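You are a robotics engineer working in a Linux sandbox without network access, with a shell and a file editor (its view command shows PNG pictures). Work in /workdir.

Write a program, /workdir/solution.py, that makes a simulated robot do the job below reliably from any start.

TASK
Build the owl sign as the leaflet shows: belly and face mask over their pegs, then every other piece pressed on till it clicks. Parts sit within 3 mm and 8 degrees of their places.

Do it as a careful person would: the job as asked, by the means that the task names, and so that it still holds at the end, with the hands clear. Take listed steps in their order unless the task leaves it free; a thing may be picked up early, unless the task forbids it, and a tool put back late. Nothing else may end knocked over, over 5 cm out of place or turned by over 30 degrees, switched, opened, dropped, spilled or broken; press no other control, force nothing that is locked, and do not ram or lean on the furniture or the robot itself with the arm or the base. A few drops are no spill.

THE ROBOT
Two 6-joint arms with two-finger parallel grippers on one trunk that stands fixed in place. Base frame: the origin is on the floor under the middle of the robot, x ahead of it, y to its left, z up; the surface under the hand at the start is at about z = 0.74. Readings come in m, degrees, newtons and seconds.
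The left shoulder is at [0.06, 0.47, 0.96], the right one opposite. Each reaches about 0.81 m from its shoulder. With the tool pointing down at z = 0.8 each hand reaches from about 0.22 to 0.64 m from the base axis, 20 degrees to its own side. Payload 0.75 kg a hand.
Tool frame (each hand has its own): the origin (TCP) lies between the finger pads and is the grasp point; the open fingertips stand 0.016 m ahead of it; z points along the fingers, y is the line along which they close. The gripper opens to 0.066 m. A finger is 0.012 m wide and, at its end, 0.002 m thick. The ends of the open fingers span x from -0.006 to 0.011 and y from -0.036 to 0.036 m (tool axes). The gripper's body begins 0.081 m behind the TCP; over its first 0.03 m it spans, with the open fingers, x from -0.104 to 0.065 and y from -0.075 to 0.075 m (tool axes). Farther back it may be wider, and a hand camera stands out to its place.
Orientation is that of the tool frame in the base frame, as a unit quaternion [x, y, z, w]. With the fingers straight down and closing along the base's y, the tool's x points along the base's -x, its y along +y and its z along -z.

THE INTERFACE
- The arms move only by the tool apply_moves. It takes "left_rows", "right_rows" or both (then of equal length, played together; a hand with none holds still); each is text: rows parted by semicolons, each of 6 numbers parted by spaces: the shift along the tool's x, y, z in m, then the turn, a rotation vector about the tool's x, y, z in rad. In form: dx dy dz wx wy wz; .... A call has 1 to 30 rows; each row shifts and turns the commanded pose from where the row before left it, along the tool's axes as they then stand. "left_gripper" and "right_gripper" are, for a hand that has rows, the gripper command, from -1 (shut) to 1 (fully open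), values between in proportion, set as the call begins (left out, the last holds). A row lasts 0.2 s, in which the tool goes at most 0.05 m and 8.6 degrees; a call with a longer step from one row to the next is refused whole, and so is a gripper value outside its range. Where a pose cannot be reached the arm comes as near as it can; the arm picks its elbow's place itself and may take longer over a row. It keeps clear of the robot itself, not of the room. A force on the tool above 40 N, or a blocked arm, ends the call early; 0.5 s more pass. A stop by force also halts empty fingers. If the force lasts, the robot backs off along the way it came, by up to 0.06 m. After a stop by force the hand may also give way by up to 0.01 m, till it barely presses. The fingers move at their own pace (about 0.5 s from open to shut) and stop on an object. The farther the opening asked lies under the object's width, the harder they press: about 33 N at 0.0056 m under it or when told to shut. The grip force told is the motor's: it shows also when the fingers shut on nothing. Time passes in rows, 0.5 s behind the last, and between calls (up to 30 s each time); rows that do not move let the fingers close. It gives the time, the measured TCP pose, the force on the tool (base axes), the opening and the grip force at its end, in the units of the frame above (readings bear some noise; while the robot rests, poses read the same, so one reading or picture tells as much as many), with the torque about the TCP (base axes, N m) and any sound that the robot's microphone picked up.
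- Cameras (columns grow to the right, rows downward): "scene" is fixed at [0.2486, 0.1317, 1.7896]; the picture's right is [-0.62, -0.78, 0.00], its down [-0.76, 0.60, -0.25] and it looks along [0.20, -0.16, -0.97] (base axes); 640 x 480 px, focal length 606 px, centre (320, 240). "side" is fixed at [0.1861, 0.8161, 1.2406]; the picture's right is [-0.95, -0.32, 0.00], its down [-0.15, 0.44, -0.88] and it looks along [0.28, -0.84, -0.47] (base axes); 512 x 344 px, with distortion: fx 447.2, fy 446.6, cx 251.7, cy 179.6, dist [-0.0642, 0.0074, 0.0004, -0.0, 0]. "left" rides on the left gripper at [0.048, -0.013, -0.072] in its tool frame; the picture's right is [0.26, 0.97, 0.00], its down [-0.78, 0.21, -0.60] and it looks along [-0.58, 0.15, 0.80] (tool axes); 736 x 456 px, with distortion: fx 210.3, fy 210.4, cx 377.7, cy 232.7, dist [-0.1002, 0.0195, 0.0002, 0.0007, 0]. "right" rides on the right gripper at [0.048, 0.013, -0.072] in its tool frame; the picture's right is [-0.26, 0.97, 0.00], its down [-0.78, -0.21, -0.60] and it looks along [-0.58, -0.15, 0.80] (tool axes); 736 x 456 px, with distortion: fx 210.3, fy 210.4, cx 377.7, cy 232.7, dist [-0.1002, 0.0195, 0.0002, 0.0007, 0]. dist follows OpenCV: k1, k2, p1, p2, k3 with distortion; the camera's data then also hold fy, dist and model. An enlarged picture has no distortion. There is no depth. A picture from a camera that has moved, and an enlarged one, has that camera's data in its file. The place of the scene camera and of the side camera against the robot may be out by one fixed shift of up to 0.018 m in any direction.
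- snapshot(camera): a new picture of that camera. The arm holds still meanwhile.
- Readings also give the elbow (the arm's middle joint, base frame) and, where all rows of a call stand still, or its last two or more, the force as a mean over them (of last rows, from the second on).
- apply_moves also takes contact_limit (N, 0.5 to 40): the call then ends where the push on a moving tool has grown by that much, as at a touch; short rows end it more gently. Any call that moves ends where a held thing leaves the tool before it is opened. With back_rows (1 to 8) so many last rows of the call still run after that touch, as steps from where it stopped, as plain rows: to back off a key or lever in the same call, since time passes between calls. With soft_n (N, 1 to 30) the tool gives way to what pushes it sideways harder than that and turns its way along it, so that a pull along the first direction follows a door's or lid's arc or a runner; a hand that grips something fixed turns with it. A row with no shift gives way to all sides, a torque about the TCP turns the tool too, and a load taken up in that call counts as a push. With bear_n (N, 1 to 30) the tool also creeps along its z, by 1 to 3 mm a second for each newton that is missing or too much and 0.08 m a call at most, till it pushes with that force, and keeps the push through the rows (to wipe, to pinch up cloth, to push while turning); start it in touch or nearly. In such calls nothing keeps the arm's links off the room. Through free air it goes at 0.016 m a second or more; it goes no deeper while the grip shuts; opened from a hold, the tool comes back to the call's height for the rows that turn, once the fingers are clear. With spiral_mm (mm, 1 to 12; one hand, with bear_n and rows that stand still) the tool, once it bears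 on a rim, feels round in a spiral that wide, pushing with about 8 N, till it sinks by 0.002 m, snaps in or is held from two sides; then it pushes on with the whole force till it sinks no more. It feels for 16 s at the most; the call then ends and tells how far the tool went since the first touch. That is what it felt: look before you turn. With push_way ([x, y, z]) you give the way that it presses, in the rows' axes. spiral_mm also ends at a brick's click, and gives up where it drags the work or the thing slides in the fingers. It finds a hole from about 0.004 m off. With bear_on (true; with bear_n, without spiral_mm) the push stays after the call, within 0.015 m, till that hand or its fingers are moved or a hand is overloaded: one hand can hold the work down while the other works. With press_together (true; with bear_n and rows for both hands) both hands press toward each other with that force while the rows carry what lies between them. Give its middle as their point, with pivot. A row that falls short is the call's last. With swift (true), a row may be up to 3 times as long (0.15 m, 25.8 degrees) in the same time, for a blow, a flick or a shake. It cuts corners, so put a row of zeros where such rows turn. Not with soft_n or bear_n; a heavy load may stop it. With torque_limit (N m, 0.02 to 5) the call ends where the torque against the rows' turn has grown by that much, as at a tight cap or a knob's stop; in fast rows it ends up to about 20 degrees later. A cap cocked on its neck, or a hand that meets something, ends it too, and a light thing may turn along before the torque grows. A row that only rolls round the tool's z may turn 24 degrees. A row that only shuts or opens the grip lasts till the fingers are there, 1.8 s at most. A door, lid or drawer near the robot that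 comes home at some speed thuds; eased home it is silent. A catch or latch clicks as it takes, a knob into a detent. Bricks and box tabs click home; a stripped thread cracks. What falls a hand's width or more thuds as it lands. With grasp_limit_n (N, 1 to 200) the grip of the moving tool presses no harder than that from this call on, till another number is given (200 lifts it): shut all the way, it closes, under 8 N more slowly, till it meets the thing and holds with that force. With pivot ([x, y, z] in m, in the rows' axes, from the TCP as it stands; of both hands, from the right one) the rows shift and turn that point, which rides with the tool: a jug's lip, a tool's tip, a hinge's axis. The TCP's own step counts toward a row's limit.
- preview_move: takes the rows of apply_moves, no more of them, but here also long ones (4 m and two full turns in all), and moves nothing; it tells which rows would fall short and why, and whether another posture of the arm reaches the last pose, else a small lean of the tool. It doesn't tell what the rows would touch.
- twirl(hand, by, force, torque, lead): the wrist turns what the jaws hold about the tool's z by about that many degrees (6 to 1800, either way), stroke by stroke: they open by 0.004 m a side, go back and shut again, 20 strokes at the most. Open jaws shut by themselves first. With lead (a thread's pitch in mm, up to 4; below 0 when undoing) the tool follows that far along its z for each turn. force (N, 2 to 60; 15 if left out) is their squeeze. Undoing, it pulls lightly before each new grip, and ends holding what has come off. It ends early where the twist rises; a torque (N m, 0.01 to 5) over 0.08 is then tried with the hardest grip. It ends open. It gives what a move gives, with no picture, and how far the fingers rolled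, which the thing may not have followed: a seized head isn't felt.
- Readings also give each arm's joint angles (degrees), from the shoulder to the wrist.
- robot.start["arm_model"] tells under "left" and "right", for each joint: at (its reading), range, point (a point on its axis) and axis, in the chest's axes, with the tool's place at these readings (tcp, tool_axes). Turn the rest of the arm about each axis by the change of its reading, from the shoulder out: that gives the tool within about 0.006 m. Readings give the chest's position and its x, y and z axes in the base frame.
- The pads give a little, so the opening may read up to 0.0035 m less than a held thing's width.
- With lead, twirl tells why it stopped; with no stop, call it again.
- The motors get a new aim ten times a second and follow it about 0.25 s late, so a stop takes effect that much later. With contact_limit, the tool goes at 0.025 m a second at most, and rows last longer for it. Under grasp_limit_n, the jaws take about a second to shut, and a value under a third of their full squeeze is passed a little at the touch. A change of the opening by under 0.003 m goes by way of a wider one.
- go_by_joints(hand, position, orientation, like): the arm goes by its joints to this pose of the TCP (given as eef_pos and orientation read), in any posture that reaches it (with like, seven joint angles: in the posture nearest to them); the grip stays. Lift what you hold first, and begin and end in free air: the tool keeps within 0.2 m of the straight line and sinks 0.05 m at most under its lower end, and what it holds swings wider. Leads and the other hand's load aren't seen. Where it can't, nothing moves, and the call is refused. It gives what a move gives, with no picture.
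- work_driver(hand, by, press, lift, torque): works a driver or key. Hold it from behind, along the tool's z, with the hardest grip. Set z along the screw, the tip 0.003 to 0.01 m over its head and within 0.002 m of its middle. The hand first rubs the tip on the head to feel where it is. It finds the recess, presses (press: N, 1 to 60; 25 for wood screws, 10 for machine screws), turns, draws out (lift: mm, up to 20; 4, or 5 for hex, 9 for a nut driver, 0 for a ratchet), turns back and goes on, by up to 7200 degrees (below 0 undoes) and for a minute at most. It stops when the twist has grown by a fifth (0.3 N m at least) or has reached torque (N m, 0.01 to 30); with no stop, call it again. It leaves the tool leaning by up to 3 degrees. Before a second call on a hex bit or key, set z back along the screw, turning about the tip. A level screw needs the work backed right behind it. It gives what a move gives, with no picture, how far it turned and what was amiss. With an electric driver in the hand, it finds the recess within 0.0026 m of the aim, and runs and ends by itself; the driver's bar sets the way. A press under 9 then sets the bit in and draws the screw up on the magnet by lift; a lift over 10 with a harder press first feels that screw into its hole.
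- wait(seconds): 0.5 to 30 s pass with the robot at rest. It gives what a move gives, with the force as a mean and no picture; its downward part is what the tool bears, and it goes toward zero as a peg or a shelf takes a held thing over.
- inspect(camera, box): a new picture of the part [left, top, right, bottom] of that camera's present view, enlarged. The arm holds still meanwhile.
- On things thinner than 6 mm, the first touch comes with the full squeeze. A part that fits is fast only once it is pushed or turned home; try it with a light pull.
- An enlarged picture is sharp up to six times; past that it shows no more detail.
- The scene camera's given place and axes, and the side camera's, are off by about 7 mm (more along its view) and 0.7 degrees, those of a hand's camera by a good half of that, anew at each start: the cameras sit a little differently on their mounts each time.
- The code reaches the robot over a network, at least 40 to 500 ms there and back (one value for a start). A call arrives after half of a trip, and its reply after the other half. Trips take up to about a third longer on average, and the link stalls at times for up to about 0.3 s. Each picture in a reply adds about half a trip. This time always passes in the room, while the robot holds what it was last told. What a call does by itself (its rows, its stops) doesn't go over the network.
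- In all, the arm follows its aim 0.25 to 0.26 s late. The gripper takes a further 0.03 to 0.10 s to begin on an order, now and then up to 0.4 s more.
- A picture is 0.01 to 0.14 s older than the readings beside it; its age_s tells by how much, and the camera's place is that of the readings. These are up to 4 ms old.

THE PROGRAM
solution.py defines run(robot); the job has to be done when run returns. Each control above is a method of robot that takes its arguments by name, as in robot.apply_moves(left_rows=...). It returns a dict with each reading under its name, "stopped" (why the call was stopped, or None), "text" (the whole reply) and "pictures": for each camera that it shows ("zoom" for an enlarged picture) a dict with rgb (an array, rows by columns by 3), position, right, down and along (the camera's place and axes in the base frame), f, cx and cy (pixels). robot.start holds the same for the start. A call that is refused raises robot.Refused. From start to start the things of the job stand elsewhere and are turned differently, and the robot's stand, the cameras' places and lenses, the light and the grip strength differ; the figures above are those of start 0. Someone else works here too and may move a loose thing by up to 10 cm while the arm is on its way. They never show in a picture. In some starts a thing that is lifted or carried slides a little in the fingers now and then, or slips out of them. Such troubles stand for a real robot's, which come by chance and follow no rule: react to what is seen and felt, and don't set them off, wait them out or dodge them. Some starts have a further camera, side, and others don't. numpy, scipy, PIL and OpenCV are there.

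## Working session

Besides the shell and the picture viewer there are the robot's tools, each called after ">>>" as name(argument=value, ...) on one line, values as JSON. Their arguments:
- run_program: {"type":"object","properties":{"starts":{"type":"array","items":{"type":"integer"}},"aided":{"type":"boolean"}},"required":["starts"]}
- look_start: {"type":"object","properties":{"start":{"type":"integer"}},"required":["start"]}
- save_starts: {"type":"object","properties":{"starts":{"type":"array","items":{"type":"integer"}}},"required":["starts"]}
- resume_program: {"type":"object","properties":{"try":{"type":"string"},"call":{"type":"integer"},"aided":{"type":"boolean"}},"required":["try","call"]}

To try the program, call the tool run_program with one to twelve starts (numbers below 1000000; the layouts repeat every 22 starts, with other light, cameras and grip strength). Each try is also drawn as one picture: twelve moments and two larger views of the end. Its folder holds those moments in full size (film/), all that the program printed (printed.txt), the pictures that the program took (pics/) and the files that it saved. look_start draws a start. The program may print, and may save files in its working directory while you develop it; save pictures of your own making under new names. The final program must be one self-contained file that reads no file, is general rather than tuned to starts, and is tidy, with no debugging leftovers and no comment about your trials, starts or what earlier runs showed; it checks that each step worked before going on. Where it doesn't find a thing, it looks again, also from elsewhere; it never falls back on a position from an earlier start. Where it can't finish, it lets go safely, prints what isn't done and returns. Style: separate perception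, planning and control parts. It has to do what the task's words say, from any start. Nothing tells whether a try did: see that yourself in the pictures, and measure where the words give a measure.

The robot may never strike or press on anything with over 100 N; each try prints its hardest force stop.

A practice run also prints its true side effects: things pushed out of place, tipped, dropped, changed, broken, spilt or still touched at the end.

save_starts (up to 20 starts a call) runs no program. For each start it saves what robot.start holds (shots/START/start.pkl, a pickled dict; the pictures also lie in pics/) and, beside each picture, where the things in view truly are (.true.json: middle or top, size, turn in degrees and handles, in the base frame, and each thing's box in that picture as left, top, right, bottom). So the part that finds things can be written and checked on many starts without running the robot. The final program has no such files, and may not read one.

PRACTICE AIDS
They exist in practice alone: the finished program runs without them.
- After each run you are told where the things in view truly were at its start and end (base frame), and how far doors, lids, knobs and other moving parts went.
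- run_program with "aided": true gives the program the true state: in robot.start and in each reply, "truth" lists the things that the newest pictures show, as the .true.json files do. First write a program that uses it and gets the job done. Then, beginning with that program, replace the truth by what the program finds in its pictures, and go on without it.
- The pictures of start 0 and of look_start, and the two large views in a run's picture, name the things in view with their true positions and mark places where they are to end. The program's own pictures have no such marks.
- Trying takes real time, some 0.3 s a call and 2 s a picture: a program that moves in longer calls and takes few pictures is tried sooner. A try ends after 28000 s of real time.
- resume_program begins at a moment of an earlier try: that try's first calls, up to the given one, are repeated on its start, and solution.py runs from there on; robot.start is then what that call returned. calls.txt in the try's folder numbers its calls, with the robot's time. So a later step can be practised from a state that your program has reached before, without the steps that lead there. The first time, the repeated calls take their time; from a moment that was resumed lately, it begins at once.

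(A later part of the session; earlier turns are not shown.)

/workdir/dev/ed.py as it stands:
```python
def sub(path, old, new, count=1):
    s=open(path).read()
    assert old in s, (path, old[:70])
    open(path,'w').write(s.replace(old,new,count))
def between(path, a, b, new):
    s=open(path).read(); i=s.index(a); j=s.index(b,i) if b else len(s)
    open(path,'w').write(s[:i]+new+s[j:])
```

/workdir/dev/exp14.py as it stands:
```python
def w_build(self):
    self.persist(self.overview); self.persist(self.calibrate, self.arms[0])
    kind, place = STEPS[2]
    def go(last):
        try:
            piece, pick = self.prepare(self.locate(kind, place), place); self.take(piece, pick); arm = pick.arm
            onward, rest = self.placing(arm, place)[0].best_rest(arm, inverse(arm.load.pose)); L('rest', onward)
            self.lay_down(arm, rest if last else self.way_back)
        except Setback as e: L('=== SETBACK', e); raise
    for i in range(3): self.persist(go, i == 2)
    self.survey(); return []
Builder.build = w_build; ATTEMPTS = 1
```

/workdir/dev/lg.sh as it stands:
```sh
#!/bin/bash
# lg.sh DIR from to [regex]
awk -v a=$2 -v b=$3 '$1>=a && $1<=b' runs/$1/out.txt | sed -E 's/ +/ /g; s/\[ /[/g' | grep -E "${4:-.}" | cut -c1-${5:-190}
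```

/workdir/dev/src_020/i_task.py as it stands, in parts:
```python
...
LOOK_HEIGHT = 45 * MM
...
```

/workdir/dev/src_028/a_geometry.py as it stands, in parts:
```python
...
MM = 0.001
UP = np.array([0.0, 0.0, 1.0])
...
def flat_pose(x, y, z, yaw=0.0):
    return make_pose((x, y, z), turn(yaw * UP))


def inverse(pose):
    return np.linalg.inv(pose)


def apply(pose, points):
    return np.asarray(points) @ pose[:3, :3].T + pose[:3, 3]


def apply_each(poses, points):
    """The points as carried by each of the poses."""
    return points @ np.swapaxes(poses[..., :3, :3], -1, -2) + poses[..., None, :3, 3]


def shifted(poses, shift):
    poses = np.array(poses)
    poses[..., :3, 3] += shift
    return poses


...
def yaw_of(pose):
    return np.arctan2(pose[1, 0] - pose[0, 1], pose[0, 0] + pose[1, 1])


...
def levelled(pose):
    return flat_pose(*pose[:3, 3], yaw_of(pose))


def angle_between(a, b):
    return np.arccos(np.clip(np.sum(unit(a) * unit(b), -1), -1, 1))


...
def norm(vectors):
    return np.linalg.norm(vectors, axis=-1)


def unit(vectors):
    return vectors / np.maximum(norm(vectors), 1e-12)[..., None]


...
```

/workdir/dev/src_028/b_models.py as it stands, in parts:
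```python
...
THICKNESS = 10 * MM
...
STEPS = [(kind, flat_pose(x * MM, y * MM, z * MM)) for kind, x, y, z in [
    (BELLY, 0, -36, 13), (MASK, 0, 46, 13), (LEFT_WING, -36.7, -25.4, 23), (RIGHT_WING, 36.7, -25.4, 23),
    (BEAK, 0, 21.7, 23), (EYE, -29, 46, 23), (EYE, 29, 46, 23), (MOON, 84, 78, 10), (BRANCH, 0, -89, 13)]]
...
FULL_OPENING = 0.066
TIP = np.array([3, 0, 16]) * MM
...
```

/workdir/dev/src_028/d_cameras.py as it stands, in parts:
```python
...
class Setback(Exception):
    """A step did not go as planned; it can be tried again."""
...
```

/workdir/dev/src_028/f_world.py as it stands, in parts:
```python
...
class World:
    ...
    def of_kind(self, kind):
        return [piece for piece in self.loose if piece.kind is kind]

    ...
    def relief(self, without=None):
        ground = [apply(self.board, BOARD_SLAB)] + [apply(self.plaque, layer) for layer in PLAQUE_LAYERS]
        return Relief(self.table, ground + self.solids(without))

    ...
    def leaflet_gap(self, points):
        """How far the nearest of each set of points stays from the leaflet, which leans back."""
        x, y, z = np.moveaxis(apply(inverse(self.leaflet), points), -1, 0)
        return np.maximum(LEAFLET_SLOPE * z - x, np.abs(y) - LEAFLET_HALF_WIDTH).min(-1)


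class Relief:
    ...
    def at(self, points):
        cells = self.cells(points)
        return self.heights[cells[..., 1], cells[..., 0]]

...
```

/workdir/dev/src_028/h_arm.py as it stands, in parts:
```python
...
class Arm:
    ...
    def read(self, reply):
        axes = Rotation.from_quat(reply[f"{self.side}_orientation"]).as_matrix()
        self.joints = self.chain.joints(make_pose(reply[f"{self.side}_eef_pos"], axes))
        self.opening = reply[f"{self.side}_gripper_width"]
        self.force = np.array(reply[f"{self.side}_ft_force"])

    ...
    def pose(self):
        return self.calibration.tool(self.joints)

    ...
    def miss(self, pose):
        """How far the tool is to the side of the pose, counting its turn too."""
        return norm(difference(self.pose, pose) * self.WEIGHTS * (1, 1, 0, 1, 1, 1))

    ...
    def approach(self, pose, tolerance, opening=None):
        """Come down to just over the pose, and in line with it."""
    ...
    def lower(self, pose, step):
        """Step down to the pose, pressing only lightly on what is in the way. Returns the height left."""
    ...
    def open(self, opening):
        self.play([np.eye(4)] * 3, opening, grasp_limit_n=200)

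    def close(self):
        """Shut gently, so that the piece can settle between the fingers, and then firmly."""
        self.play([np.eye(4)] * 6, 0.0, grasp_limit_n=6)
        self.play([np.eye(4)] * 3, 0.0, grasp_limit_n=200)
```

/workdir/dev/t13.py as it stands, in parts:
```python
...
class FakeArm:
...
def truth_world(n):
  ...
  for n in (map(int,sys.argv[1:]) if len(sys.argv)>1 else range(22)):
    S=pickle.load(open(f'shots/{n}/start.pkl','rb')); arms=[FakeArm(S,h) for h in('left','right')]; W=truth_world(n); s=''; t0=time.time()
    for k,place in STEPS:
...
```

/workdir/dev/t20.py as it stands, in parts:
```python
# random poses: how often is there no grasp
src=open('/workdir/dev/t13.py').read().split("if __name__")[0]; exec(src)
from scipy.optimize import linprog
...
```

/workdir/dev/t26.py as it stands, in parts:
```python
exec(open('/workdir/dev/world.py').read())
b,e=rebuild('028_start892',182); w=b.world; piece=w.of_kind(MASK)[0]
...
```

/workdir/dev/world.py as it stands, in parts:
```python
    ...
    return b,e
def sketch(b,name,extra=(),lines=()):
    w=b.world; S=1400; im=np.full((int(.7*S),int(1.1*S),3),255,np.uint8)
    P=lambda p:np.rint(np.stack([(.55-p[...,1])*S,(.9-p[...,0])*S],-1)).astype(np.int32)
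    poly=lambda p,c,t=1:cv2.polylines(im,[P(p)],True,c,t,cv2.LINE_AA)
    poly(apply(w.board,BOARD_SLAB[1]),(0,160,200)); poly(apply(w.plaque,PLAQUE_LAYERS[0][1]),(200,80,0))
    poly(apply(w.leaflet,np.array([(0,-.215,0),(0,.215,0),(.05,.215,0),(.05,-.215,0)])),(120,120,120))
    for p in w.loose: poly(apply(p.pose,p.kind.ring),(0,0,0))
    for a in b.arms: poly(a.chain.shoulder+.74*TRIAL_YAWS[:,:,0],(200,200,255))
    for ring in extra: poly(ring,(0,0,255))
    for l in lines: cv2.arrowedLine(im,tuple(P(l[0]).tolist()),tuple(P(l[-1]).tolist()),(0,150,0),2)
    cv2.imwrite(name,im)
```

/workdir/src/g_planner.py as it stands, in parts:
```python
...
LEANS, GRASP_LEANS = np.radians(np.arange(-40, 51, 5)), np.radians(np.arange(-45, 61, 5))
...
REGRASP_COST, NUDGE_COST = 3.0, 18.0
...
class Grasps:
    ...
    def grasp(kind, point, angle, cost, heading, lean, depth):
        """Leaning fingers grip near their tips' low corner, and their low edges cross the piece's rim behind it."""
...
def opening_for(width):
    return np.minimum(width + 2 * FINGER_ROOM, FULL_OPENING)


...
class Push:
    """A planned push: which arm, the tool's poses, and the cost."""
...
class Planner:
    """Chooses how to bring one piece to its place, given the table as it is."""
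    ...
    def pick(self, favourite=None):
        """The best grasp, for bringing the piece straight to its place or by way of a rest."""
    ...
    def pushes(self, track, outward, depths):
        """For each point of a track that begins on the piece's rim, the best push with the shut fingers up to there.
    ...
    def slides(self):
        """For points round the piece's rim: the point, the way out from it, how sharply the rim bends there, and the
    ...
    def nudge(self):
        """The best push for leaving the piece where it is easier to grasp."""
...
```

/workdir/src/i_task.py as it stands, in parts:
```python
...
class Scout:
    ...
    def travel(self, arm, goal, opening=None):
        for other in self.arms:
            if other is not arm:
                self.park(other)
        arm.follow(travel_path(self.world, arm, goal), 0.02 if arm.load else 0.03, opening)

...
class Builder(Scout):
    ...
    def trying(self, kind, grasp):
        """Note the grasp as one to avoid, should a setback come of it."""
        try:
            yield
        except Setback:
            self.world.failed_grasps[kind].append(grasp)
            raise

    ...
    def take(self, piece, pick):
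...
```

```bash
cd /workdir && for s in 449 669 9 889 911 933; do echo "## $s"; dev/lg.sh 034_start$s 30 200 ' load |close|SETB|piece|pick left wing cost [0-9]|rest|lower take' 150 | awk '/pick/{p=$0;next} /piece/{q=$0;next} /lower take/{l=$NF;next} /close/{print substr(q,index(q,"at [")), substr(p,index(p,"cost")), "left",l; print; next} {print}' | sed -E 's/^ ?[0-9]+ [0-9.]+ //; s/sup.*moved/mv/; s/F \[.*\] w/w/' | cut -c1-150; done
```

```text
## 449
at [641.1 44.4 754.6] tilt 11.1 0.2s cost 16.6 left q [-35. 67. 46. 3. 24. -12.] tip [0.6 6.7 -3.9] lean 45 w 33.9 0.6s left -0.7
close l moved [0.8 -0.7 1. -0.3 -0.3 -0.1] w 32.2
load left wing mv [0.3 -1.7 -0.6 -0.1 0.8 2.8] tilt 12.7 tip [0.2 5.5 -3. ] 0.1s
rest 2.860259633054795
at [642.1 42.9 754.8] tilt 10.8 0.4s cost 17.0 left q [-36. 68. 44. 11. 25. -21.] tip [0.6 6.7 -3.9] lean 45 w 33.9 0.6s left -0.1
close l moved [0.5 -0.5 0.3 -0.1 -0.4 -0. ] w 32.8
load left wing mv [0.1 0.2 -1.2 0.5 0.5 1.1] tilt 11.9 tip [0.5 8.6 -2. ] 0.1s
rest 2.710407434432257
at [642.1 43.2 754.8] tilt 10.7 0.4s cost 17.0 left q [-36. 68. 44. 13. 26. -24.] tip [0.6 6.7 -3.9] lean 45 w 33.9 0.6s left 0.7
close l moved [1.3 -1.4 1. -0.3 -0.5 -0.4] w 32.3
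load left wing mv [3.6 -2.3 -1.1 0.2 1.3 2.9] tilt 12.8 tip [0.1 3.6 -1.5] 0.1s
rest 2.6247694666422206
## 669
at [648.4 57.6 754.2] tilt 10.9 0.2s cost 16.4 left q [-35. 67. 46. 3. 23. -13.] tip [0.6 6.7 -3.9] lean 45 w 33.9 0.6s left -0.1
close l moved [0.5 -0.4 0.1 -0.4 -0. -0. ] w 32.9
load left wing mv [-0.4 -1.1 -0.5 -0.6 1. -0. ] tilt 11.9 tip [0.2 7.1 -3.2] 0.1s
rest 2.574979035948406
at [648.3 58. 754.2] tilt 11.0 0.2s cost 16.4 left q [-35. 67. 46. 3. 23. -12.] tip [0.6 6.7 -3.9] lean 45 w 33.9 0.7s left -0.4
close l moved [-0.4 -0.8 -1.7 -0. 0.1 -0.2] w 32.7
load left wing mv [-0. -0.5 0.1 -0.1 0.2 0.4] tilt 11.5 tip [0.1 5.7 -6.4] 0.1s
rest 3.2195545587418093
at [648.8 56.9 754.1] tilt 10.9 0.3s cost 16.6 left q [-35. 67. 45. 3. 23. -13.] tip [0.6 6.7 -3.9] lean 45 w 33.9 0.7s left 0.7
close l moved [2. 0.9 -0.1 -0.2 -0.3 0.3] w 33.0
load left wing mv [-0.3 -0.8 0.4 -0.9 0.7 -0.1] tilt 12.0 tip [0.2 7.1 -3.6] 0.1s
rest 2.657172491850939
## 9
at [655.2 72.9 754. ] tilt 11.0 0.2s cost 16.1 left q [-35. 67. 46. 3. 23. -13.] tip [0.6 6.7 -3.9] lean 45 w 33.9 0.5s left -0.3
close l moved [-0.6 -2.2 0.7 -0.4 -0.2 -0.4] w 32.7
load left wing mv [-1.5 -2.7 0.4 -0.3 0.5 3.2] tilt 12.0 tip [-0. 7.9 -3.6] 0.1s
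rest 3.0786361837232477
at [655. 70.6 754.3] tilt 10.9 0.2s cost 16.3 left q [-36. 67. 44. 11. 25. -22.] tip [0.6 6.7 -3.9] lean 45 w 33.9 0.6s left 0.3
close l moved [1.8 -1.4 2. -0.3 -0.6 -0.2] w 31.8
load left wing mv [4.7 -2.7 0.2 -0.2 -1. 3.4] tilt 10.0 tip [-0.4 2.5 -2.4] 0.1s
rest 2.9607095734784616
at [660. 67.9 753.5] tilt 9.5 0.6s cost 19.5 left q [-33. 68. 44. -11. 23. 5.] tip [1. 6.7 -3.9] lean 46 w 36.4 0.6s left -0.4
close l moved [1.8 -1.8 3. -0.5 -0.7 -0.3] w 31.6
load left wing mv [4.7 -5. 0.7 -1.6 -0.4 -8.4] tilt 9.1 tip [-0.4 2.2 -2.6] 0.2s
rest 3.1072334512441335
## 889
at [646.8 49.2 754.4] tilt 10.9 0.2s cost 16.1 left q [-35. 67. 45. 3. 24. -13.] tip [0.6 6.7 -3.9] lean 45 w 33.9 0.6s left 0.9
close l moved [-0.5 -0.7 -2.2 0.1 0.1 -0.2] w 33.0
load left wing mv [0.4 -1.3 -0.2 0.1 0.7 0.1] tilt 11.9 tip [0.6 5.7 -5.2] 0.1s
rest 2.9068066667412804
at [647.3 49.1 754.2] tilt 10.8 0.2s cost 16.3 left q [-35. 67. 45. 4. 24. -14.] tip [0.6 6.7 -3.9] lean 45 w 33.9 0.6s left -1.1
close l moved [1.8 -0. 0.6 0. -0.4 0.1] w 32.9
load left wing mv [0.5 1.3 0.1 0.4 -0.2 1.5] tilt 11.2 tip [0.5 7.2 -4.5] 0.1s
rest 2.722300077456517
at [647.6 50.7 754.2] tilt 10.7 0.2s cost 16.1 left q [-35. 67. 45. 7. 24. -18.] tip [0.6 6.7 -3.9] lean 45 w 33.9 0.6s left 0.3
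close l moved [1.2 -1.1 1.1 -0.5 -0.4 -0. ] w 32.8
load left wing mv [0.8 -1.2 0.9 -0.3 0.1 3.6] tilt 11.3 tip [0.4 6. -3.5] 0.1s
rest 2.5887683106389647
## 911
at [659.6 54.6 754.2] tilt 11.0 0.2s cost 16.4 left q [-35. 67. 45. 3. 23. -12.] tip [0.6 6.7 -3.9] lean 45 w 33.9 0.7s left 0.4
close l moved [0.5 -0.8 0.9 -0.1 -0.2 0.1] w 32.3
=== SETBACK the left arm did not get through: stopped in row 8 (left hand): the held thing left the tool; the commanded pose is now the meas
at [663.5 50.2 754. ] tilt 10.1 0.2s cost 22.5 left q [-32. 68. 43. -20. 23. 17.] tip [3.5 6.1 -3.9] lean 46 w 36.4 0.6s left 0.1
close l moved [-0.9 -1.7 -1.2 -0.1 -0.1 -0.4] w 32.9
=== SETBACK the left arm did not get through: stopped in row 8 (left hand): the held thing left the tool; the commanded pose is now the meas
at [669. 45.5 753.3] tilt 9.1 0.3s cost 33.8 left q [-37. 68. 47. 31. 17. -35.] tip [0.5 2.5 -1.7] lean 52 w 33.6 0.7s left 0.0
close l moved [1.2 -0.4 0.9 -0.2 -0.1 -0.1] w 32.3
load left wing mv [0.9 -1. 1.3 1.3 -0.4 -0. ] tilt 9.5 tip [0.2 2.6 -2. ] 0.1s
rest 2.567175894095209
## 933
at [641.4 79. 754.1] tilt 11.0 0.3s cost 16.9 left q [-35. 67. 46. 3. 23. -13.] tip [0.6 6.7 -3.9] lean 45 w 33.9 0.7s left 0.6
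close l moved [0.2 -1.6 -0.2 -0.2 -0.2 -0.3] w 32.0
load left wing mv [2. -4. -0.6 0.5 -0.3 2.5] tilt 11.3 tip [-0.2 3.2 -3.5] 0.1s
rest 3.1300325852906066
at [643.6 76.2 753.8] tilt 10.3 0.4s cost 17.8 left q [-36. 68. 44. 12. 25. -23.] tip [0.6 6.7 -3.9] lean 45 w 33.9 0.7s left -0.4
close l moved [0.9 -0.9 -0.3 -0.3 -0.3 0. ] w 32.7
load left wing mv [1.7 -1.8 -0.2 -0.2 1. 2.3] tilt 11.4 tip [0.1 5.7 -4.3] 0.1s
rest 3.2835709113090745
at [651.7 72.5 753.2] tilt 8.8 0.2s cost 26.3 left q [-33. 68. 44. -8. 21. 3.] tip [0.6 2.7 -3.9] lean 47 w 35.6 0.4s left 0.7
close l moved [0.3 -0.9 1. -0.2 -0.1 0.1] w 21.7
=== SETBACK the left arm did not get through: stopped in row 3 (left hand): the held thing left the tool; the commanded pose is now the meas
```

```bash
cd /workdir && for d in runs/0{21,22,23,24,25,28,34}_start*; do grep -B6 -A3 "TEXT.*held thing left" $d/out.txt | grep -E "close|mv . (rise|travel)|relax" | sed -E "s/ +/ /g; s#^#${d:5} #" | cut -c1-150; done
```

```text
021_start8  469 860.2 relax r moved [ 1. -1.1 -0.4 -0.1 -0.2 -0. ] F [-1. -1.3 -1.7]
021_start8  470 862.0 mv r rise<recover<persist p [405.5 32.5 830.7] err [-0.9 -1.3 -4.7 -0.2 0. -0.3] F [ 2.4 1. -1.7] w 18.8
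021_start8  471 869.1 mv r travel<lay_down<recover p [ 522.1 -167.7 799.5] err [-54.5 77.7 12.4 0.1 -0.4 -49.9] F [0.7 0. 0. ] w 0.0
021_start8  473 872.7 mv r rise<recover<persist p [ 522.1 -167.9 826.8] err [-0. -0.2 -2.6 -0. 0.1 -0.1] F [ 1.9 1.6 -1. ] w 5.8
022_start450  257 455.0 close r moved [ 1.4 0.6 -0.7 0.3 -0.4 -0.2] F [0.1 0.9 1.3] w 20.2
022_start450  258 457.3 mv r rise<take<fetch p [ 306.5 -228.9 786.7] err [ 1.4 1.4 -0. 0.3 -0.1 0.3] F [ 1.4 0.8 -1.4] w 20.2
022_start450  260 460.2 mv r travel<hover<put_on p [ 324.1 -173.9 776.1] err [ -39.7 -290.3 -47.4 -3.2 3.6 140.8] F [ 1.9 2.3 -2.2] w 0.0
022_start450  261 461.3 relax r moved [-0.5 -0.2 0.9 0.1 -0.2 0.2] F [ 2.2 0.8 -1.5]
024_start40  86 244.2 close r moved [ 0.4 3.3 5.4 0.2 -0.6 0.2] F [-2. 0. 1.4] w 0.1
024_start40  87 245.3 relax r moved [ 0.4 0.6 0.7 0.2 -0.3 0.2] F [ 1.8 0.7 -1.4]
024_start40  112 304.6 close r moved [ 4.9 -6.1 0.3 -1.3 -1.6 1.2] F [6.5 1.3 1.8] w 22.8
024_start40  113 306.1 mv r rise<take<go p [ 687.5 -225.3 774.2] err [ 0.4 -3.3 -18.7 0. -0.1 -0.3] F [ 0.7 -0.9 0.1] w 0.0
024_start40  114 307.3 relax r moved [ 0.2 0.6 -0.9 0.1 -0.2 0. ] F [ 4.9 0.9 -0.3]
025_start672  140 285.5 close l moved [ 0.4 -0.1 0.3 0. -0.3 -0.1] F [-4.6 1.3 1.3] w 51.5
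025_start672  141 287.1 mv l rise<take<fetch p [676.5 204. 767.7] err [ -0.9 -0.5 -18.6 0.2 0.4 -0.3] F [0.9 1.4 0. ] w 0.0
025_start672  142 288.1 relax l moved [ 0.6 0.1 -0.4 -0.1 -0. 0.3] F [ 3.4 -1.6 -0.6]
025_start676  132 284.6 close l moved [ 0.6 -0.7 -0.5 -0. 0. -0. ] F [1. 0. 5.9] w 51.8
025_start676  133 287.1 mv l rise<take<fetch p [327.7 236.6 785.6] err [-1.3 -0.3 -1. 0.2 0.5 -0. ] F [-0.2 0.3 0.8] w 0.1
025_start676  134 288.4 relax l moved [ 0.5 -0.3 -0.3 -0.1 -0.2 0. ] F [ 0.1 -0.1 -0.1]
025_start679  701 1382.6 close l moved [ 2.5 2.6 -2.2 0.5 -0.5 0.5] F [0. 0.3 4.2] w 51.4
025_start679  702 1383.8 mv l rise<take<fetch p [573.8 261. 769.5] err [ 0.8 0.2 -24.2 -0.2 -0.4 -0.3] F [-0.7 0.2 1.4] w 0.0
025_start679  703 1385.2 relax l moved [ 0.4 1.6 -1.1 0.4 0.3 0.5] F [ 0.6 -0.4 0.4]
028_start892  141 288.7 close l moved [ 0.9 -1.8 0.1 -0.4 -0.1 -0.1] F [-2.7 0.3 1. ] w 52.8
028_start892  142 291.6 mv l rise<take<fetch p [644.5 186.1 785.7] err [-1.8 -0.4 -3.8 -0. 0.4 -0. ] F [-2.4 0. 0.3] w 0.0
028_start892  143 292.7 relax l moved [-0.1 -0.3 -0.1 -0.1 -0.1 -0.1] F [ 4.1 -1.7 -1.2]
028_start898  499 1058.7 close r moved [ 3.2 -2.7 0.6 -0.3 -1.2 0.7] F [ 0.9 -0.7 6.3] w 22.5
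028_start898  500 1060.1 mv r rise<take<fetch p [ 698.9 -231.5 771.2] err [ -0.5 -2.6 -19.5 0. 0.9 -0. ] F [-1.9 -0.7 0.8] w 0.2
028_start898  501 1061.1 relax r moved [ 1.4 -0.2 0.8 -0. -0.4 -0.1] F [ 2.1 0.5 -0.9]
034_start911  45 105.7 close l moved [ 0.5 -0.8 0.9 -0.1 -0.2 0.1] F [-2.2 1.7 2.5] w 32.3
034_start911  46 108.6 mv l rise<take<go p [652.6 55.6 785.4] err [-3.3 -0.1 -8.6 0.6 0.4 -0.4] F [ 1.7 -1.6 -0.2] w 0.0
034_start911  47 109.8 relax l moved [-0.3 -0.1 -0.2 -0.2 0.2 0.3] F [ 0.4 0.4 -0.4]
034_start911  67 183.5 close l moved [-0.9 -1.7 -1.2 -0.1 -0.1 -0.4] F [-3.9 2.8 1.4] w 32.9
034_start911  68 186.6 mv l rise<take<go p [658.6 49.7 784.7] err [-1.7 0.1 -6.7 0.3 0.3 -0.1] F [-0.9 0.1 0.7] w 0.1
034_start911  69 187.8 relax l moved [ 0.7 -0.1 0.9 -0.2 -0.2 0.1] F [ 4.6 -1.9 -1.2]
034_start933  88 214.8 close l moved [ 0.3 -0.9 1. -0.2 -0.1 0.1] F [-1.1 0.3 0.3] w 21.7
034_start933  89 215.8 relax l moved [ 0.4 -0.1 0.1 -0.2 -0.1 0.1] F [ 2.7 -1. 0.1]
```

```bash
cd /workdir && python3 - <<'E'
exec(open('dev/ed.py').read())
t='src/i_task.py'
between(t,'''    def take(self, piece, pick):''','''            arm.close()''','''    def take(self, piece, pick):
        """Grasp and lift the piece. Fingers that lean steeply get little hold, so they go as deep as they can."""
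        arm, closing = pick.arm, pick.pose[:3, 1]
        back = unit(UP - closing[2] * closing)
        deeper = np.clip(angle_between(pick.pose[:3, 2], -piece.pose[:3, 2]) - 0.66, 0, 0.25) * 12 * MM
        with self.trying(piece.kind, inverse(piece.pose) @ pick.pose):
            if arm.miss(pick.pose) > 0.02:
                self.travel(arm, shifted(pick.pose, LOOK_HEIGHT * UP), FULL_OPENING)
            arm.approach(shifted(pick.pose, 10 * MM * back), 1.5 * MM, opening_for(pick.width))
            for height, step, slack in ((5 * MM, 7 * MM, 3 * MM), (-deeper, 4 * MM, 3.5 * MM + deeper)):
                if arm.lower(shifted(pick.pose, height * back), step) > slack:
                    raise Setback(f"the fingers do not get down beside the {piece.kind.name}")
''')
E
cat > dev/t28.py <<'E'
# Monte Carlo: far placements of pieces; can the planner get them (with ideal pushes)?
import sys; A=sys.argv[1:]; sys.argv=['x']; __name__='lib'
exec(open('/workdir/dev/t13.py').read())
src=open('/workdir/dev/world.py').read(); exec(src[src.index('def sketch'):])
rng=np.random.default_rng(int(A[0])); N=int(A[1]); lo,hi=float(A[2]),float(A[3]); res=[]
def drop(W,piece,pose):
    r=W.relief(piece); g=r.at(apply(pose,piece.kind.ring)); pose=levelled(pose); return shifted(pose,(np.median(g)+THICKNESS-pose[2,3])*UP), np.ptp(g)
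def nudge_with_result(P):
    push=P.nudge()
    if push.arm is None: return push,None
    best=min(P.slides(),key=lambda s: norm((apply(P.piece.pose,s[0])+5*MM*s[1]-apply(push.poses[0],TIP))[:2]) + 0.05*angle_between(-s[1],(push.poses[1]-push.poses[0])[:3,3]))
    return push,best[3][len(push.poses)-1]
for it in range(N):
    while True:
        n=int(rng.integers(22)); step=int(rng.choice(9,p=[.25,.25,.1,.1,.06,.06,.06,.06,.06])); S=pickle.load(open(f'shots/{n}/start.pkl','rb')); arms=[FakeArm(S,h) for h in('left','right')]; W=truth_world(n)
        for k,place in STEPS[:step]:
            c=W.of_kind(k)
            if c: W.loose.remove(c[0])
            W.done.append((k,place))
        k,place=STEPS[step]
        if not W.of_kind(k): continue
        piece=W.of_kind(k)[0]; ok=False
        for _ in range(30):
            a=rng.uniform(0,2*np.pi); d=rng.uniform(.05,.1); pose=flat_pose(*(piece.pose[:2,3]+d*np.array([np.cos(a),np.sin(a)])),0,yaw_of(piece.pose)+rng.uniform(-.5,.5))
            big=apply(pose,k.ring*1.15); g=W.relief(piece).at(big); pose,un=drop(W,piece,pose); r=min(norm((pose[:3,3]-x.chain.shoulder)[:2]) for x in arms)
            if np.ptp(g)<MM and pose[2,3]<.7595 and W.leaflet_gap(big)>0 and big[:,0].min()>.21 and lo<r<hi: ok=True; break
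        if ok: break
    piece.pose=pose; s=f'L{n} {k.name} r{r*1e3:.0f} {(pose[:3,3]*1e3).round()} y{np.degrees(yaw_of(pose)):.0f}:'; t0=time.time(); out='FAIL'; rings=[]; lines=[]; start=pose
    for i in range(6):
        P=Planner(W,arms,piece,place); pick=P.pick(); s+=f' p{pick.cost:.0f}'
        push,after=nudge_with_result(P) if pick.cost>NUDGE_COST else (Push(),None)
        if pick.cost<push.cost+NUDGE_COST: out='ok' if pick.cost<22 else 'poor'; break
        if push.arm is None: break
        s+=f' n{push.cost:.0f}'; W.pushes.append(push.poses[0]); rings.append(apply(piece.pose,k.ring)); lines.append(apply_each(push.poses,TIP[None])[:,0]); piece.pose=drop(W,piece,after)[0]
    print(it,s,out,f'{time.time()-t0:.0f}s',flush=True)
    if out!='ok':
        class B: world=W
        B.arms=arms; sketch(B,f'view/mc{A[0]}_{it}.png',rings,lines)
E
(OMP_NUM_THREADS=1 timeout 560 python3 dev/t28.py 1 40 0.66 0.72 > /tmp/mc1.txt 2>&1 &) ; OMP_NUM_THREADS=1 timeout 560 python3 dev/t28.py 2 150 0.0 0.66 > /tmp/mc2.txt 2>&1; cat /tmp/mc1.txt; wc -l /tmp/mc2.txt; grep -E " n[0-9]|FAIL|poor|Error" /tmp/mc2.txt
```

```text
0 L2 branch r682 [ 718. -290.  750.] y34: p5 ok 2s
1 L11 left wing r678 [733. 386. 750.] y-74: p4 ok 0s
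2 L11 left wing r670 [727. 405. 750.] y-62: p5 ok 0s
3 L7 face mask r671 [710. 304. 750.] y-26: p1 ok 0s
4 L4 belly r665 [714. 351. 750.] y12: p11 ok 0s
5 L8 face mask r663 [710. 337. 750.] y93: p9 ok 0s
6 L7 face mask r664 [709. 332. 750.] y-0: p1 ok 0s
7 L11 left wing r667 [719. 365. 750.] y-54: p6 ok 0s
8 L12 right wing r666 [ 696. -276.  750.] y106: p5 ok 1s
9 L20 face mask r676 [712. 289. 750.] y50: p7 ok 0s
10 L20 face mask r699 [732. 278. 750.] y33: p7 ok 1s
11 L9 branch r670 [ 717. -334.  750.] y25: p1 ok 1s
150 /tmp/mc2.txt
```

```bash
cd /workdir && pkill -f t28.py; python3 - <<'E'
exec(open('dev/ed.py').read())
between('dev/t28.py',"        for _ in range(30):","        if ok: break",'''        R=W.relief(piece)
        for _ in range(300):
            pose=flat_pose(rng.uniform(.55,.76),rng.uniform(-.4,.4),0,rng.uniform(-3.14,3.14)); r=min(norm((pose[:3,3]-x.chain.shoulder)[:2]) for x in arms)
            if not lo<r<hi: continue
            big=apply(pose,k.ring*1.15); g=R.at(big)
            if np.ptp(g)<MM and g.max()<.7495 and W.leaflet_gap(big)>0: ok=True; pose=drop(W,piece,pose)[0]; break
''')
E
(OMP_NUM_THREADS=1 timeout 560 python3 dev/t28.py 1 200 0.68 0.715 > /tmp/mc1.txt 2>&1 &) ; OMP_NUM_THREADS=1 timeout 560 python3 dev/t28.py 2 200 0.64 0.68 > /tmp/mc2.txt 2>&1; for f in /tmp/mc2.txt /tmp/mc1.txt; do wc -l $f; grep -E " n[0-9]|FAIL|poor|Error" $f; done
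```

```text
200 /tmp/mc2.txt
5 L7 right wing r668 [707. 305. 750.] y151: p23 n2 p10 ok 47s
7 L5 left wing r653 [ 695. -317.  750.] y13: pinf n2 p6 ok 46s
21 L21 belly r676 [725. 352. 750.] y3: pinf n4 p6 ok 35s
81 L9 left wing r674 [708. 284. 750.] y-15: pinf n3 p5 ok 40s
82 L5 face mask r679 [ 735. -397.  750.] y-122: p24 n3 p8 ok 31s
114 L12 belly r670 [698. 266. 750.] y149: p24 n3 p7 ok 16s
155 L17 right wing r672 [ 715. -317.  750.] y5: pinf n3 p5 ok 43s
171 L11 moon r679 [714. 286. 750.] y-40: p23 n3 p11 ok 26s
176 L0 belly r667 [ 713. -335.  750.] y-177: pinf n3 p5 ok 31s
186 L17 belly r653 [697. 325. 750.] y167: pinf n3 p6 ok 30s
64 /tmp/mc1.txt
0 L10 branch r703 [756. 369. 750.] y81: pinf n8 p6 ok 88s
2 L7 belly r694 [730. 289. 750.] y135: p25 n5 p11 ok 24s
10 L1 right wing r697 [753. 394. 750.] y-165: pinf n5 p7 ok 33s
24 L17 left wing r713 [ 746. -276.  750.] y-21: p24 poor 19s
30 L11 left wing r696 [ 729. -279.  750.] y-163: pinf n5 p6 ok 40s
31 L1 face mask r688 [701. 219. 750.] y-115: pinf n7 p16 ok 28s
36 L14 right wing r709 [736. 256. 750.] y-165: p30 n9 p7 ok 11s
37 L0 left wing r707 [ 736. -262.  750.] y32: pinf n12 p14 ok 11s
43 L1 belly r713 [732. 230. 750.] y159: pinf n12 p15 ok 21s
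45 L16 right wing r681 [ 720. -303.  750.] y17: pinf n3 p5 ok 41s
50 L15 face mask r710 [747. 293. 750.] y-88: pinf n14 p19 ok 32s
57 L0 branch r704 [745. 307. 750.] y-125: p23 n4 p5 ok 66s
62 L8 belly r687 [ 732. -328.  750.] y4: pinf n5 p4 ok 35s
```

```bash
cd /workdir; pgrep -af t28; grep -n "deeper" src/i_task.py
dev/build.sh dev/debug.py dev/exp14.py
```

```text
224:        deeper = np.clip(angle_between(pick.pose[:3, 2], -piece.pose[:3, 2]) - 0.66, 0, 0.25) * 12 * MM
229:            for height, step, slack in ((5 * MM, 7 * MM, 3 * MM), (-deeper, 4 * MM, 3.5 * MM + deeper)):
2236 solution.py
```

>>> run_program(starts=[449,9,911,933], aided=true)

```text
start 449: the program ran to its end; ended at 247 s after 118 calls; force stops 0; side effects: none; picture: runs/035_start449/film.png
truly, at the start (base frame, m): owl plaque middle [0.432, -0.11, 0.764], turned 62.0 degrees; owl belly middle [0.46, 0.097, 0.754], turned 74.0 degrees; owl face mask middle [0.452, 0.261, 0.754], turned -1.0 degrees; owl branch middle [0.618, -0.323, 0.754], turned 0.0 degrees; owl right wing middle [0.458, -0.419, 0.753], turned -178.0 degrees; owl left wing middle [0.645, 0.056, 0.751], turned -118.0 degrees; owl beak middle [0.615, -0.241, 0.754], turned 60.0 degrees; owl eye middle [0.372, -0.296, 0.754], turned -17.0 degrees; owl eye middle [0.63, -0.134, 0.752], turned -103.0 degrees; owl moon middle [0.403, 0.188, 0.754], turned 78.0 degrees; beige work board middle [0.492, -0.072, 0.744], turned -92.0 degrees
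truly, at the end (base frame, m): owl plaque middle [0.432, -0.11, 0.764], turned 62.0 degrees; owl belly middle [0.46, 0.097, 0.754], turned 74.0 degrees; owl face mask middle [0.452, 0.261, 0.754], turned -1.0 degrees; owl branch middle [0.618, -0.323, 0.754], turned 0.0 degrees; owl right wing middle [0.458, -0.419, 0.753], turned -178.0 degrees; owl left wing middle [0.308, -0.008, 0.745], turned 152.0 degrees; owl beak middle [0.615, -0.241, 0.754], turned 60.0 degrees; owl eye middle [0.372, -0.296, 0.754], turned -17.0 degrees; owl eye middle [0.63, -0.134, 0.752], turned -103.0 degrees; owl moon middle [0.403, 0.188, 0.754], turned 78.0 degrees
Setback: the left arm did not get through: stopped in row 8 (left hand): the held thing left the tool; the commanded pose is now the measured one.
The owl sign is built.

start 9: the program ran to its end; ended at 256 s after 114 calls; force stops 0; side effects: none; picture: runs/035_start9/film.png
truly, at the start (base frame, m): owl plaque middle [0.432, -0.11, 0.764], turned 62.0 degrees; owl belly middle [0.46, 0.097, 0.754], turned 74.0 degrees; owl face mask middle [0.452, 0.261, 0.754], turned -1.0 degrees; owl branch middle [0.618, -0.323, 0.754], turned 0.0 degrees; owl right wing middle [0.458, -0.419, 0.753], turned -178.0 degrees; owl left wing middle [0.645, 0.056, 0.751], turned -118.0 degrees; owl beak middle [0.615, -0.241, 0.754], turned 60.0 degrees; owl eye middle [0.372, -0.296, 0.754], turned -17.0 degrees; owl eye middle [0.63, -0.134, 0.752], turned -103.0 degrees; owl moon middle [0.403, 0.188, 0.754], turned 78.0 degrees; beige work board middle [0.492, -0.072, 0.744], turned -92.0 degrees
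truly, at the end (base frame, m): owl plaque middle [0.432, -0.11, 0.764], turned 62.0 degrees; owl belly middle [0.46, 0.097, 0.754], turned 74.0 degrees; owl face mask middle [0.452, 0.261, 0.754], turned -1.0 degrees; owl branch middle [0.618, -0.323, 0.754], turned 0.0 degrees; owl right wing middle [0.458, -0.419, 0.753], turned -178.0 degrees; owl left wing middle [0.679, 0.003, 0.745], turned -144.0 degrees; owl beak middle [0.615, -0.241, 0.754], turned 60.0 degrees; owl eye middle [0.372, -0.296, 0.754], turned -17.0 degrees; owl eye middle [0.63, -0.134, 0.752], turned -103.0 degrees; owl moon middle [0.403, 0.188, 0.754], turned 78.0 degrees
Setback: no grasp of the left wing is within reach.
Setback: no grasp of the left wing is within reach.
The owl sign is built.

start 911: the program ran to its end; ended at 222 s after 94 calls; force stops 0; side effects: none; picture: runs/035_start911/film.png
truly, at the start (base frame, m): owl plaque middle [0.432, -0.11, 0.764], turned 62.0 degrees; owl belly middle [0.46, 0.097, 0.754], turned 74.0 degrees; owl face mask middle [0.452, 0.261, 0.754], turned -1.0 degrees; owl branch middle [0.618, -0.323, 0.754], turned 0.0 degrees; owl right wing middle [0.458, -0.419, 0.753], turned -178.0 degrees; owl left wing middle [0.645, 0.056, 0.751], turned -118.0 degrees; owl beak middle [0.615, -0.241, 0.754], turned 60.0 degrees; owl eye middle [0.372, -0.296, 0.754], turned -17.0 degrees; owl eye middle [0.63, -0.134, 0.752], turned -103.0 degrees; owl moon middle [0.403, 0.188, 0.754], turned 78.0 degrees; beige work board middle [0.492, -0.072, 0.744], turned -92.0 degrees
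truly, at the end (base frame, m): owl plaque middle [0.432, -0.111, 0.764], turned 62.0 degrees; owl belly middle [0.46, 0.097, 0.754], turned 74.0 degrees; owl face mask middle [0.452, 0.261, 0.754], turned -1.0 degrees; owl branch middle [0.618, -0.323, 0.754], turned 0.0 degrees; owl right wing middle [0.458, -0.419, 0.753], turned -178.0 degrees; owl left wing middle [0.688, 0.006, 0.745], turned -123.0 degrees; owl beak middle [0.615, -0.241, 0.754], turned 60.0 degrees; owl eye middle [0.372, -0.296, 0.754], turned -17.0 degrees; owl eye middle [0.63, -0.134, 0.752], turned -103.0 degrees; owl moon middle [0.403, 0.188, 0.754], turned 78.0 degrees
Setback: no grasp of the left wing is within reach.
Setback: no grasp of the left wing is within reach.
The owl sign is built.

start 933: the program ran to its end; ended at 223 s after 108 calls; force stops 0; side effects: none; picture: runs/035_start933/film.png
truly, at the start (base frame, m): owl plaque middle [0.432, -0.11, 0.764], turned 62.0 degrees; owl belly middle [0.46, 0.097, 0.754], turned 74.0 degrees; owl face mask middle [0.452, 0.261, 0.754], turned -1.0 degrees; owl branch middle [0.618, -0.323, 0.754], turned 0.0 degrees; owl right wing middle [0.458, -0.419, 0.753], turned -178.0 degrees; owl left wing middle [0.645, 0.056, 0.751], turned -118.0 degrees; owl beak middle [0.615, -0.241, 0.754], turned 60.0 degrees; owl eye middle [0.372, -0.296, 0.754], turned -17.0 degrees; owl eye middle [0.63, -0.134, 0.752], turned -103.0 degrees; owl moon middle [0.403, 0.188, 0.754], turned 78.0 degrees; beige work board middle [0.492, -0.072, 0.744], turned -92.0 degrees
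truly, at the end (base frame, m): owl plaque middle [0.432, -0.111, 0.764], turned 62.0 degrees; owl belly middle [0.46, 0.097, 0.754], turned 74.0 degrees; owl face mask middle [0.452, 0.261, 0.754], turned -1.0 degrees; owl branch middle [0.618, -0.323, 0.754], turned 0.0 degrees; owl right wing middle [0.458, -0.419, 0.753], turned -178.0 degrees; owl left wing middle [0.307, -0.001, 0.745], turned -180.0 degrees; owl beak middle [0.615, -0.241, 0.754], turned 60.0 degrees; owl eye middle [0.372, -0.296, 0.754], turned -17.0 degrees; owl eye middle [0.63, -0.134, 0.752], turned -103.0 degrees; owl moon middle [0.403, 0.188, 0.754], turned 78.0 degrees
The owl sign is built.
```

```bash
cd /workdir && ls && ls runs | tail -20 && cat dev/lg.sh && cat dev/exp14.py && wc -l src/*
```

```text
dev
pics
runs
shots
solution.py
src
start0
view
028_start669
028_start679
028_start892
028_start898
028_start899
029_start449
030_start449
031_start449
032_start449
033_start449
034_start449
034_start669
034_start889
034_start9
034_start911
034_start933
035_start449
035_start9
035_start911
035_start933
#!/bin/bash
# lg.sh DIR from to [regex]
awk -v a=$2 -v b=$3 '$1>=a && $1<=b' runs/$1/out.txt | sed -E 's/ +/ /g; s/\[ /[/g' | grep -E "${4:-.}" | cut -c1-${5:-190}
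def w_build(self):
    self.persist(self.overview); self.persist(self.calibrate, self.arms[0])
    kind, place = STEPS[2]
    def go(last):
        try:
            piece, pick = self.prepare(self.locate(kind, place), place); self.take(piece, pick); arm = pick.arm
            onward, rest = self.placing(arm, place)[0].best_rest(arm, inverse(arm.load.pose)); L('rest', onward)
            self.lay_down(arm, rest if last else self.way_back)
        except Setback as e: L('=== SETBACK', e); raise
    for i in range(3): self.persist(go, i == 2)
    self.survey(); return []
Builder.build = w_build; ATTEMPTS = 1
   202 src/a_geometry.py
   171 src/b_models.py
   205 src/c_vision.py
    69 src/d_cameras.py
   280 src/d_search.py
   104 src/e_kinematics.py
   119 src/f_world.py
   362 src/g_planner.py
   158 src/h_arm.py
   423 src/i_task.py
  2093 total
```

```bash
cd /workdir && dev/lg.sh 035_start9 0 400 'pick|nudge|close|load|SETB|piece|lower|shove|grasp' 200 | head -80
```

```text
 35 59.4 pick left wing cost 16.4 left q [-35. 68. 43. 2. 25. -12.] tip [0.6 6.7 -3.9] lean 44 w 33.9 0.6s
 38 81.2 piece left wing see_piece<size_up<prepare merit 1.21 moved [-2. 2. -1.5 0.1 -0.6 0. ] at [655.4 73.1 754.1] tilt 10.9 0.2s
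 38 81.2 pick left wing cost 16.3 left q [-35. 67. 46. 3. 24. -13.] tip [0.6 6.7 -3.9] lean 45 w 33.9 0.7s
 45 91.1 cr l lower<take err [-0.1 -1.1 1.8 0. -0.1 -0.3] F [-1.3 1. 1.6] w 44.1
 46 92.3 cr l lower<take err [-1. -1.4 -1.2 -0.1 0.2 -0.4] F [-4.9 3. 1.6] w 44.1
 46 92.3 lower take left -1.2
 47 93.5 cr l lower<take err [-0.1 -0.2 3.5 -0. 0.1 0. ] F [-5.3 2.8 1.2] w 44.1
 48 94.8 cr l lower<take err [-0.4 0.1 0.9 0.1 0.3 0. ] F [-4.3 3.8 0.8] w 44.1
 48 94.8 lower take left 0.9
 50 98.7 close l moved [1.7 -1.1 1.6 -0.5 -0.6 -0.4] F [-2.9 2. 2.6] w 33.4
 52 100.9 load left wing sup 0.98 n 125 e 0.20 moved [-0.6 -1.1 -0.2 -0.3 0. -1.7] tilt 11.2 tip [-0.3 8.5 -3.8] 0.1s
 55 107.4 cr l lower<lay_down err [-1.1 0. 1.6 -0.1 0.2 0.1] F [-4.7 3.1 1.3] w 33.4
 56 108.5 cr l lower<lay_down err [0.9 -0.1 0.5 0.4 -0.4 -0.2] F [-5.4 3.4 0.3] w 33.4
 56 108.5 lower lay_down left 0.5
 66 120.8 pick left wing cost 16.3 left q [-34. 68. 44. -2. 25. -7.] tip [0.6 6.7 -3.9] lean 44 w 33.9 0.5s
 69 141.1 piece left wing see_piece<size_up<prepare merit -0.02 moved [-11.9 9.7 17.5 -14.1 1.9 -9.3] at [645.5 81.2 773.3] tilt 18.2 1.1s
 70 141.1 find see_piece<size_up<prepare left wing 0.48 [666.6 39. 762.2] t31 n[0.4 0.3 0.9]
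 70 141.1 piece left wing see_piece<size_up<prepare merit 0.55 moved [5.8 -1.9 -3.5 -4.5 5.7 6.9] at [672.2 36.8 758.9] tilt 37.9 0.9s
 70 141.1 pick left wing cost inf 0.2s
 70 141.1 nudge left wing 85.8 left [632.9 27.2 769. ] [645.4 48.8 769. ] lean 50
 71 157.2 mv l travel<shove<prepare p [628.8 38.9 810.5] err [1. 2.8 -1.1 0.1 0.4 0.2] F [-1.6 1.7 0.7] w 0.2
 72 158.7 mv l approach<shove<prepare p [628.8 37. 801.8] err [1. 0.9 1.2 -0.2 0. 0.1] F [-3.5 1.9 1. ] w 0.2
 73 159.9 cr l approach<shove err [0.7 -0.2 1.8 0.2 -0.1 -0. ] F [-4.8 3.1 1.2] w 0.2
 74 161.2 cr l lower<shove err [0.4 -0.1 9.2 0.2 -0.1 0. ] F [-4.6 2.5 1.8] w 0.2
 75 162.5 cr l lower<shove err [-0. 0.1 4.7 0.2 0.2 0.2] F [-4.3 2.3 2. ] w 0.2
 76 163.7 cr l lower<shove err [-0.7 -0.6 0.7 -0. 0.3 0.1] F [-2.5 0.9 2.1] w 0.2
 76 163.7 lower shove left 0.7
 77 167.2 mv l shove<prepare<go p [637.7 56.7 778.1] err [-2.5 -1.1 -3.5 0.2 0.5 -0.1] F [-4.4 1.7 0.7] w 0.2
 79 170.5 mv l rise<shove<prepare p [636.9 58.2 806.6] err [-0.9 1.1 -1.5 -0.1 -0.5 -0. ] F [4.3 -1.5 -2.1] w 0.2
 86 176.2 pick left wing cost inf 0.3s
 89 196.4 piece left wing see_piece<size_up<prepare merit 1.02 moved [0.3 2.2 -5.2 -8.6 15.9 1. ] at [688.6 19.4 748.6] tilt 1.3 0.2s
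 89 196.4 pick left wing cost inf 0.3s
 89 196.4 nudge left wing inf
 89 196.4 === SETBACK no grasp of the left wing is within reach
 100 216.2 pick left wing cost inf 0.2s
 103 234.8 piece left wing see_piece<size_up<prepare merit 1.05 moved [-1.1 1.9 -2.4 0.3 -0.8 -0.7] at [688.8 19.1 748.4] tilt 1.3 0.2s
 103 234.8 pick left wing cost inf 0.3s
 103 234.8 nudge left wing inf
 103 234.8 === SETBACK no grasp of the left wing is within reach
```

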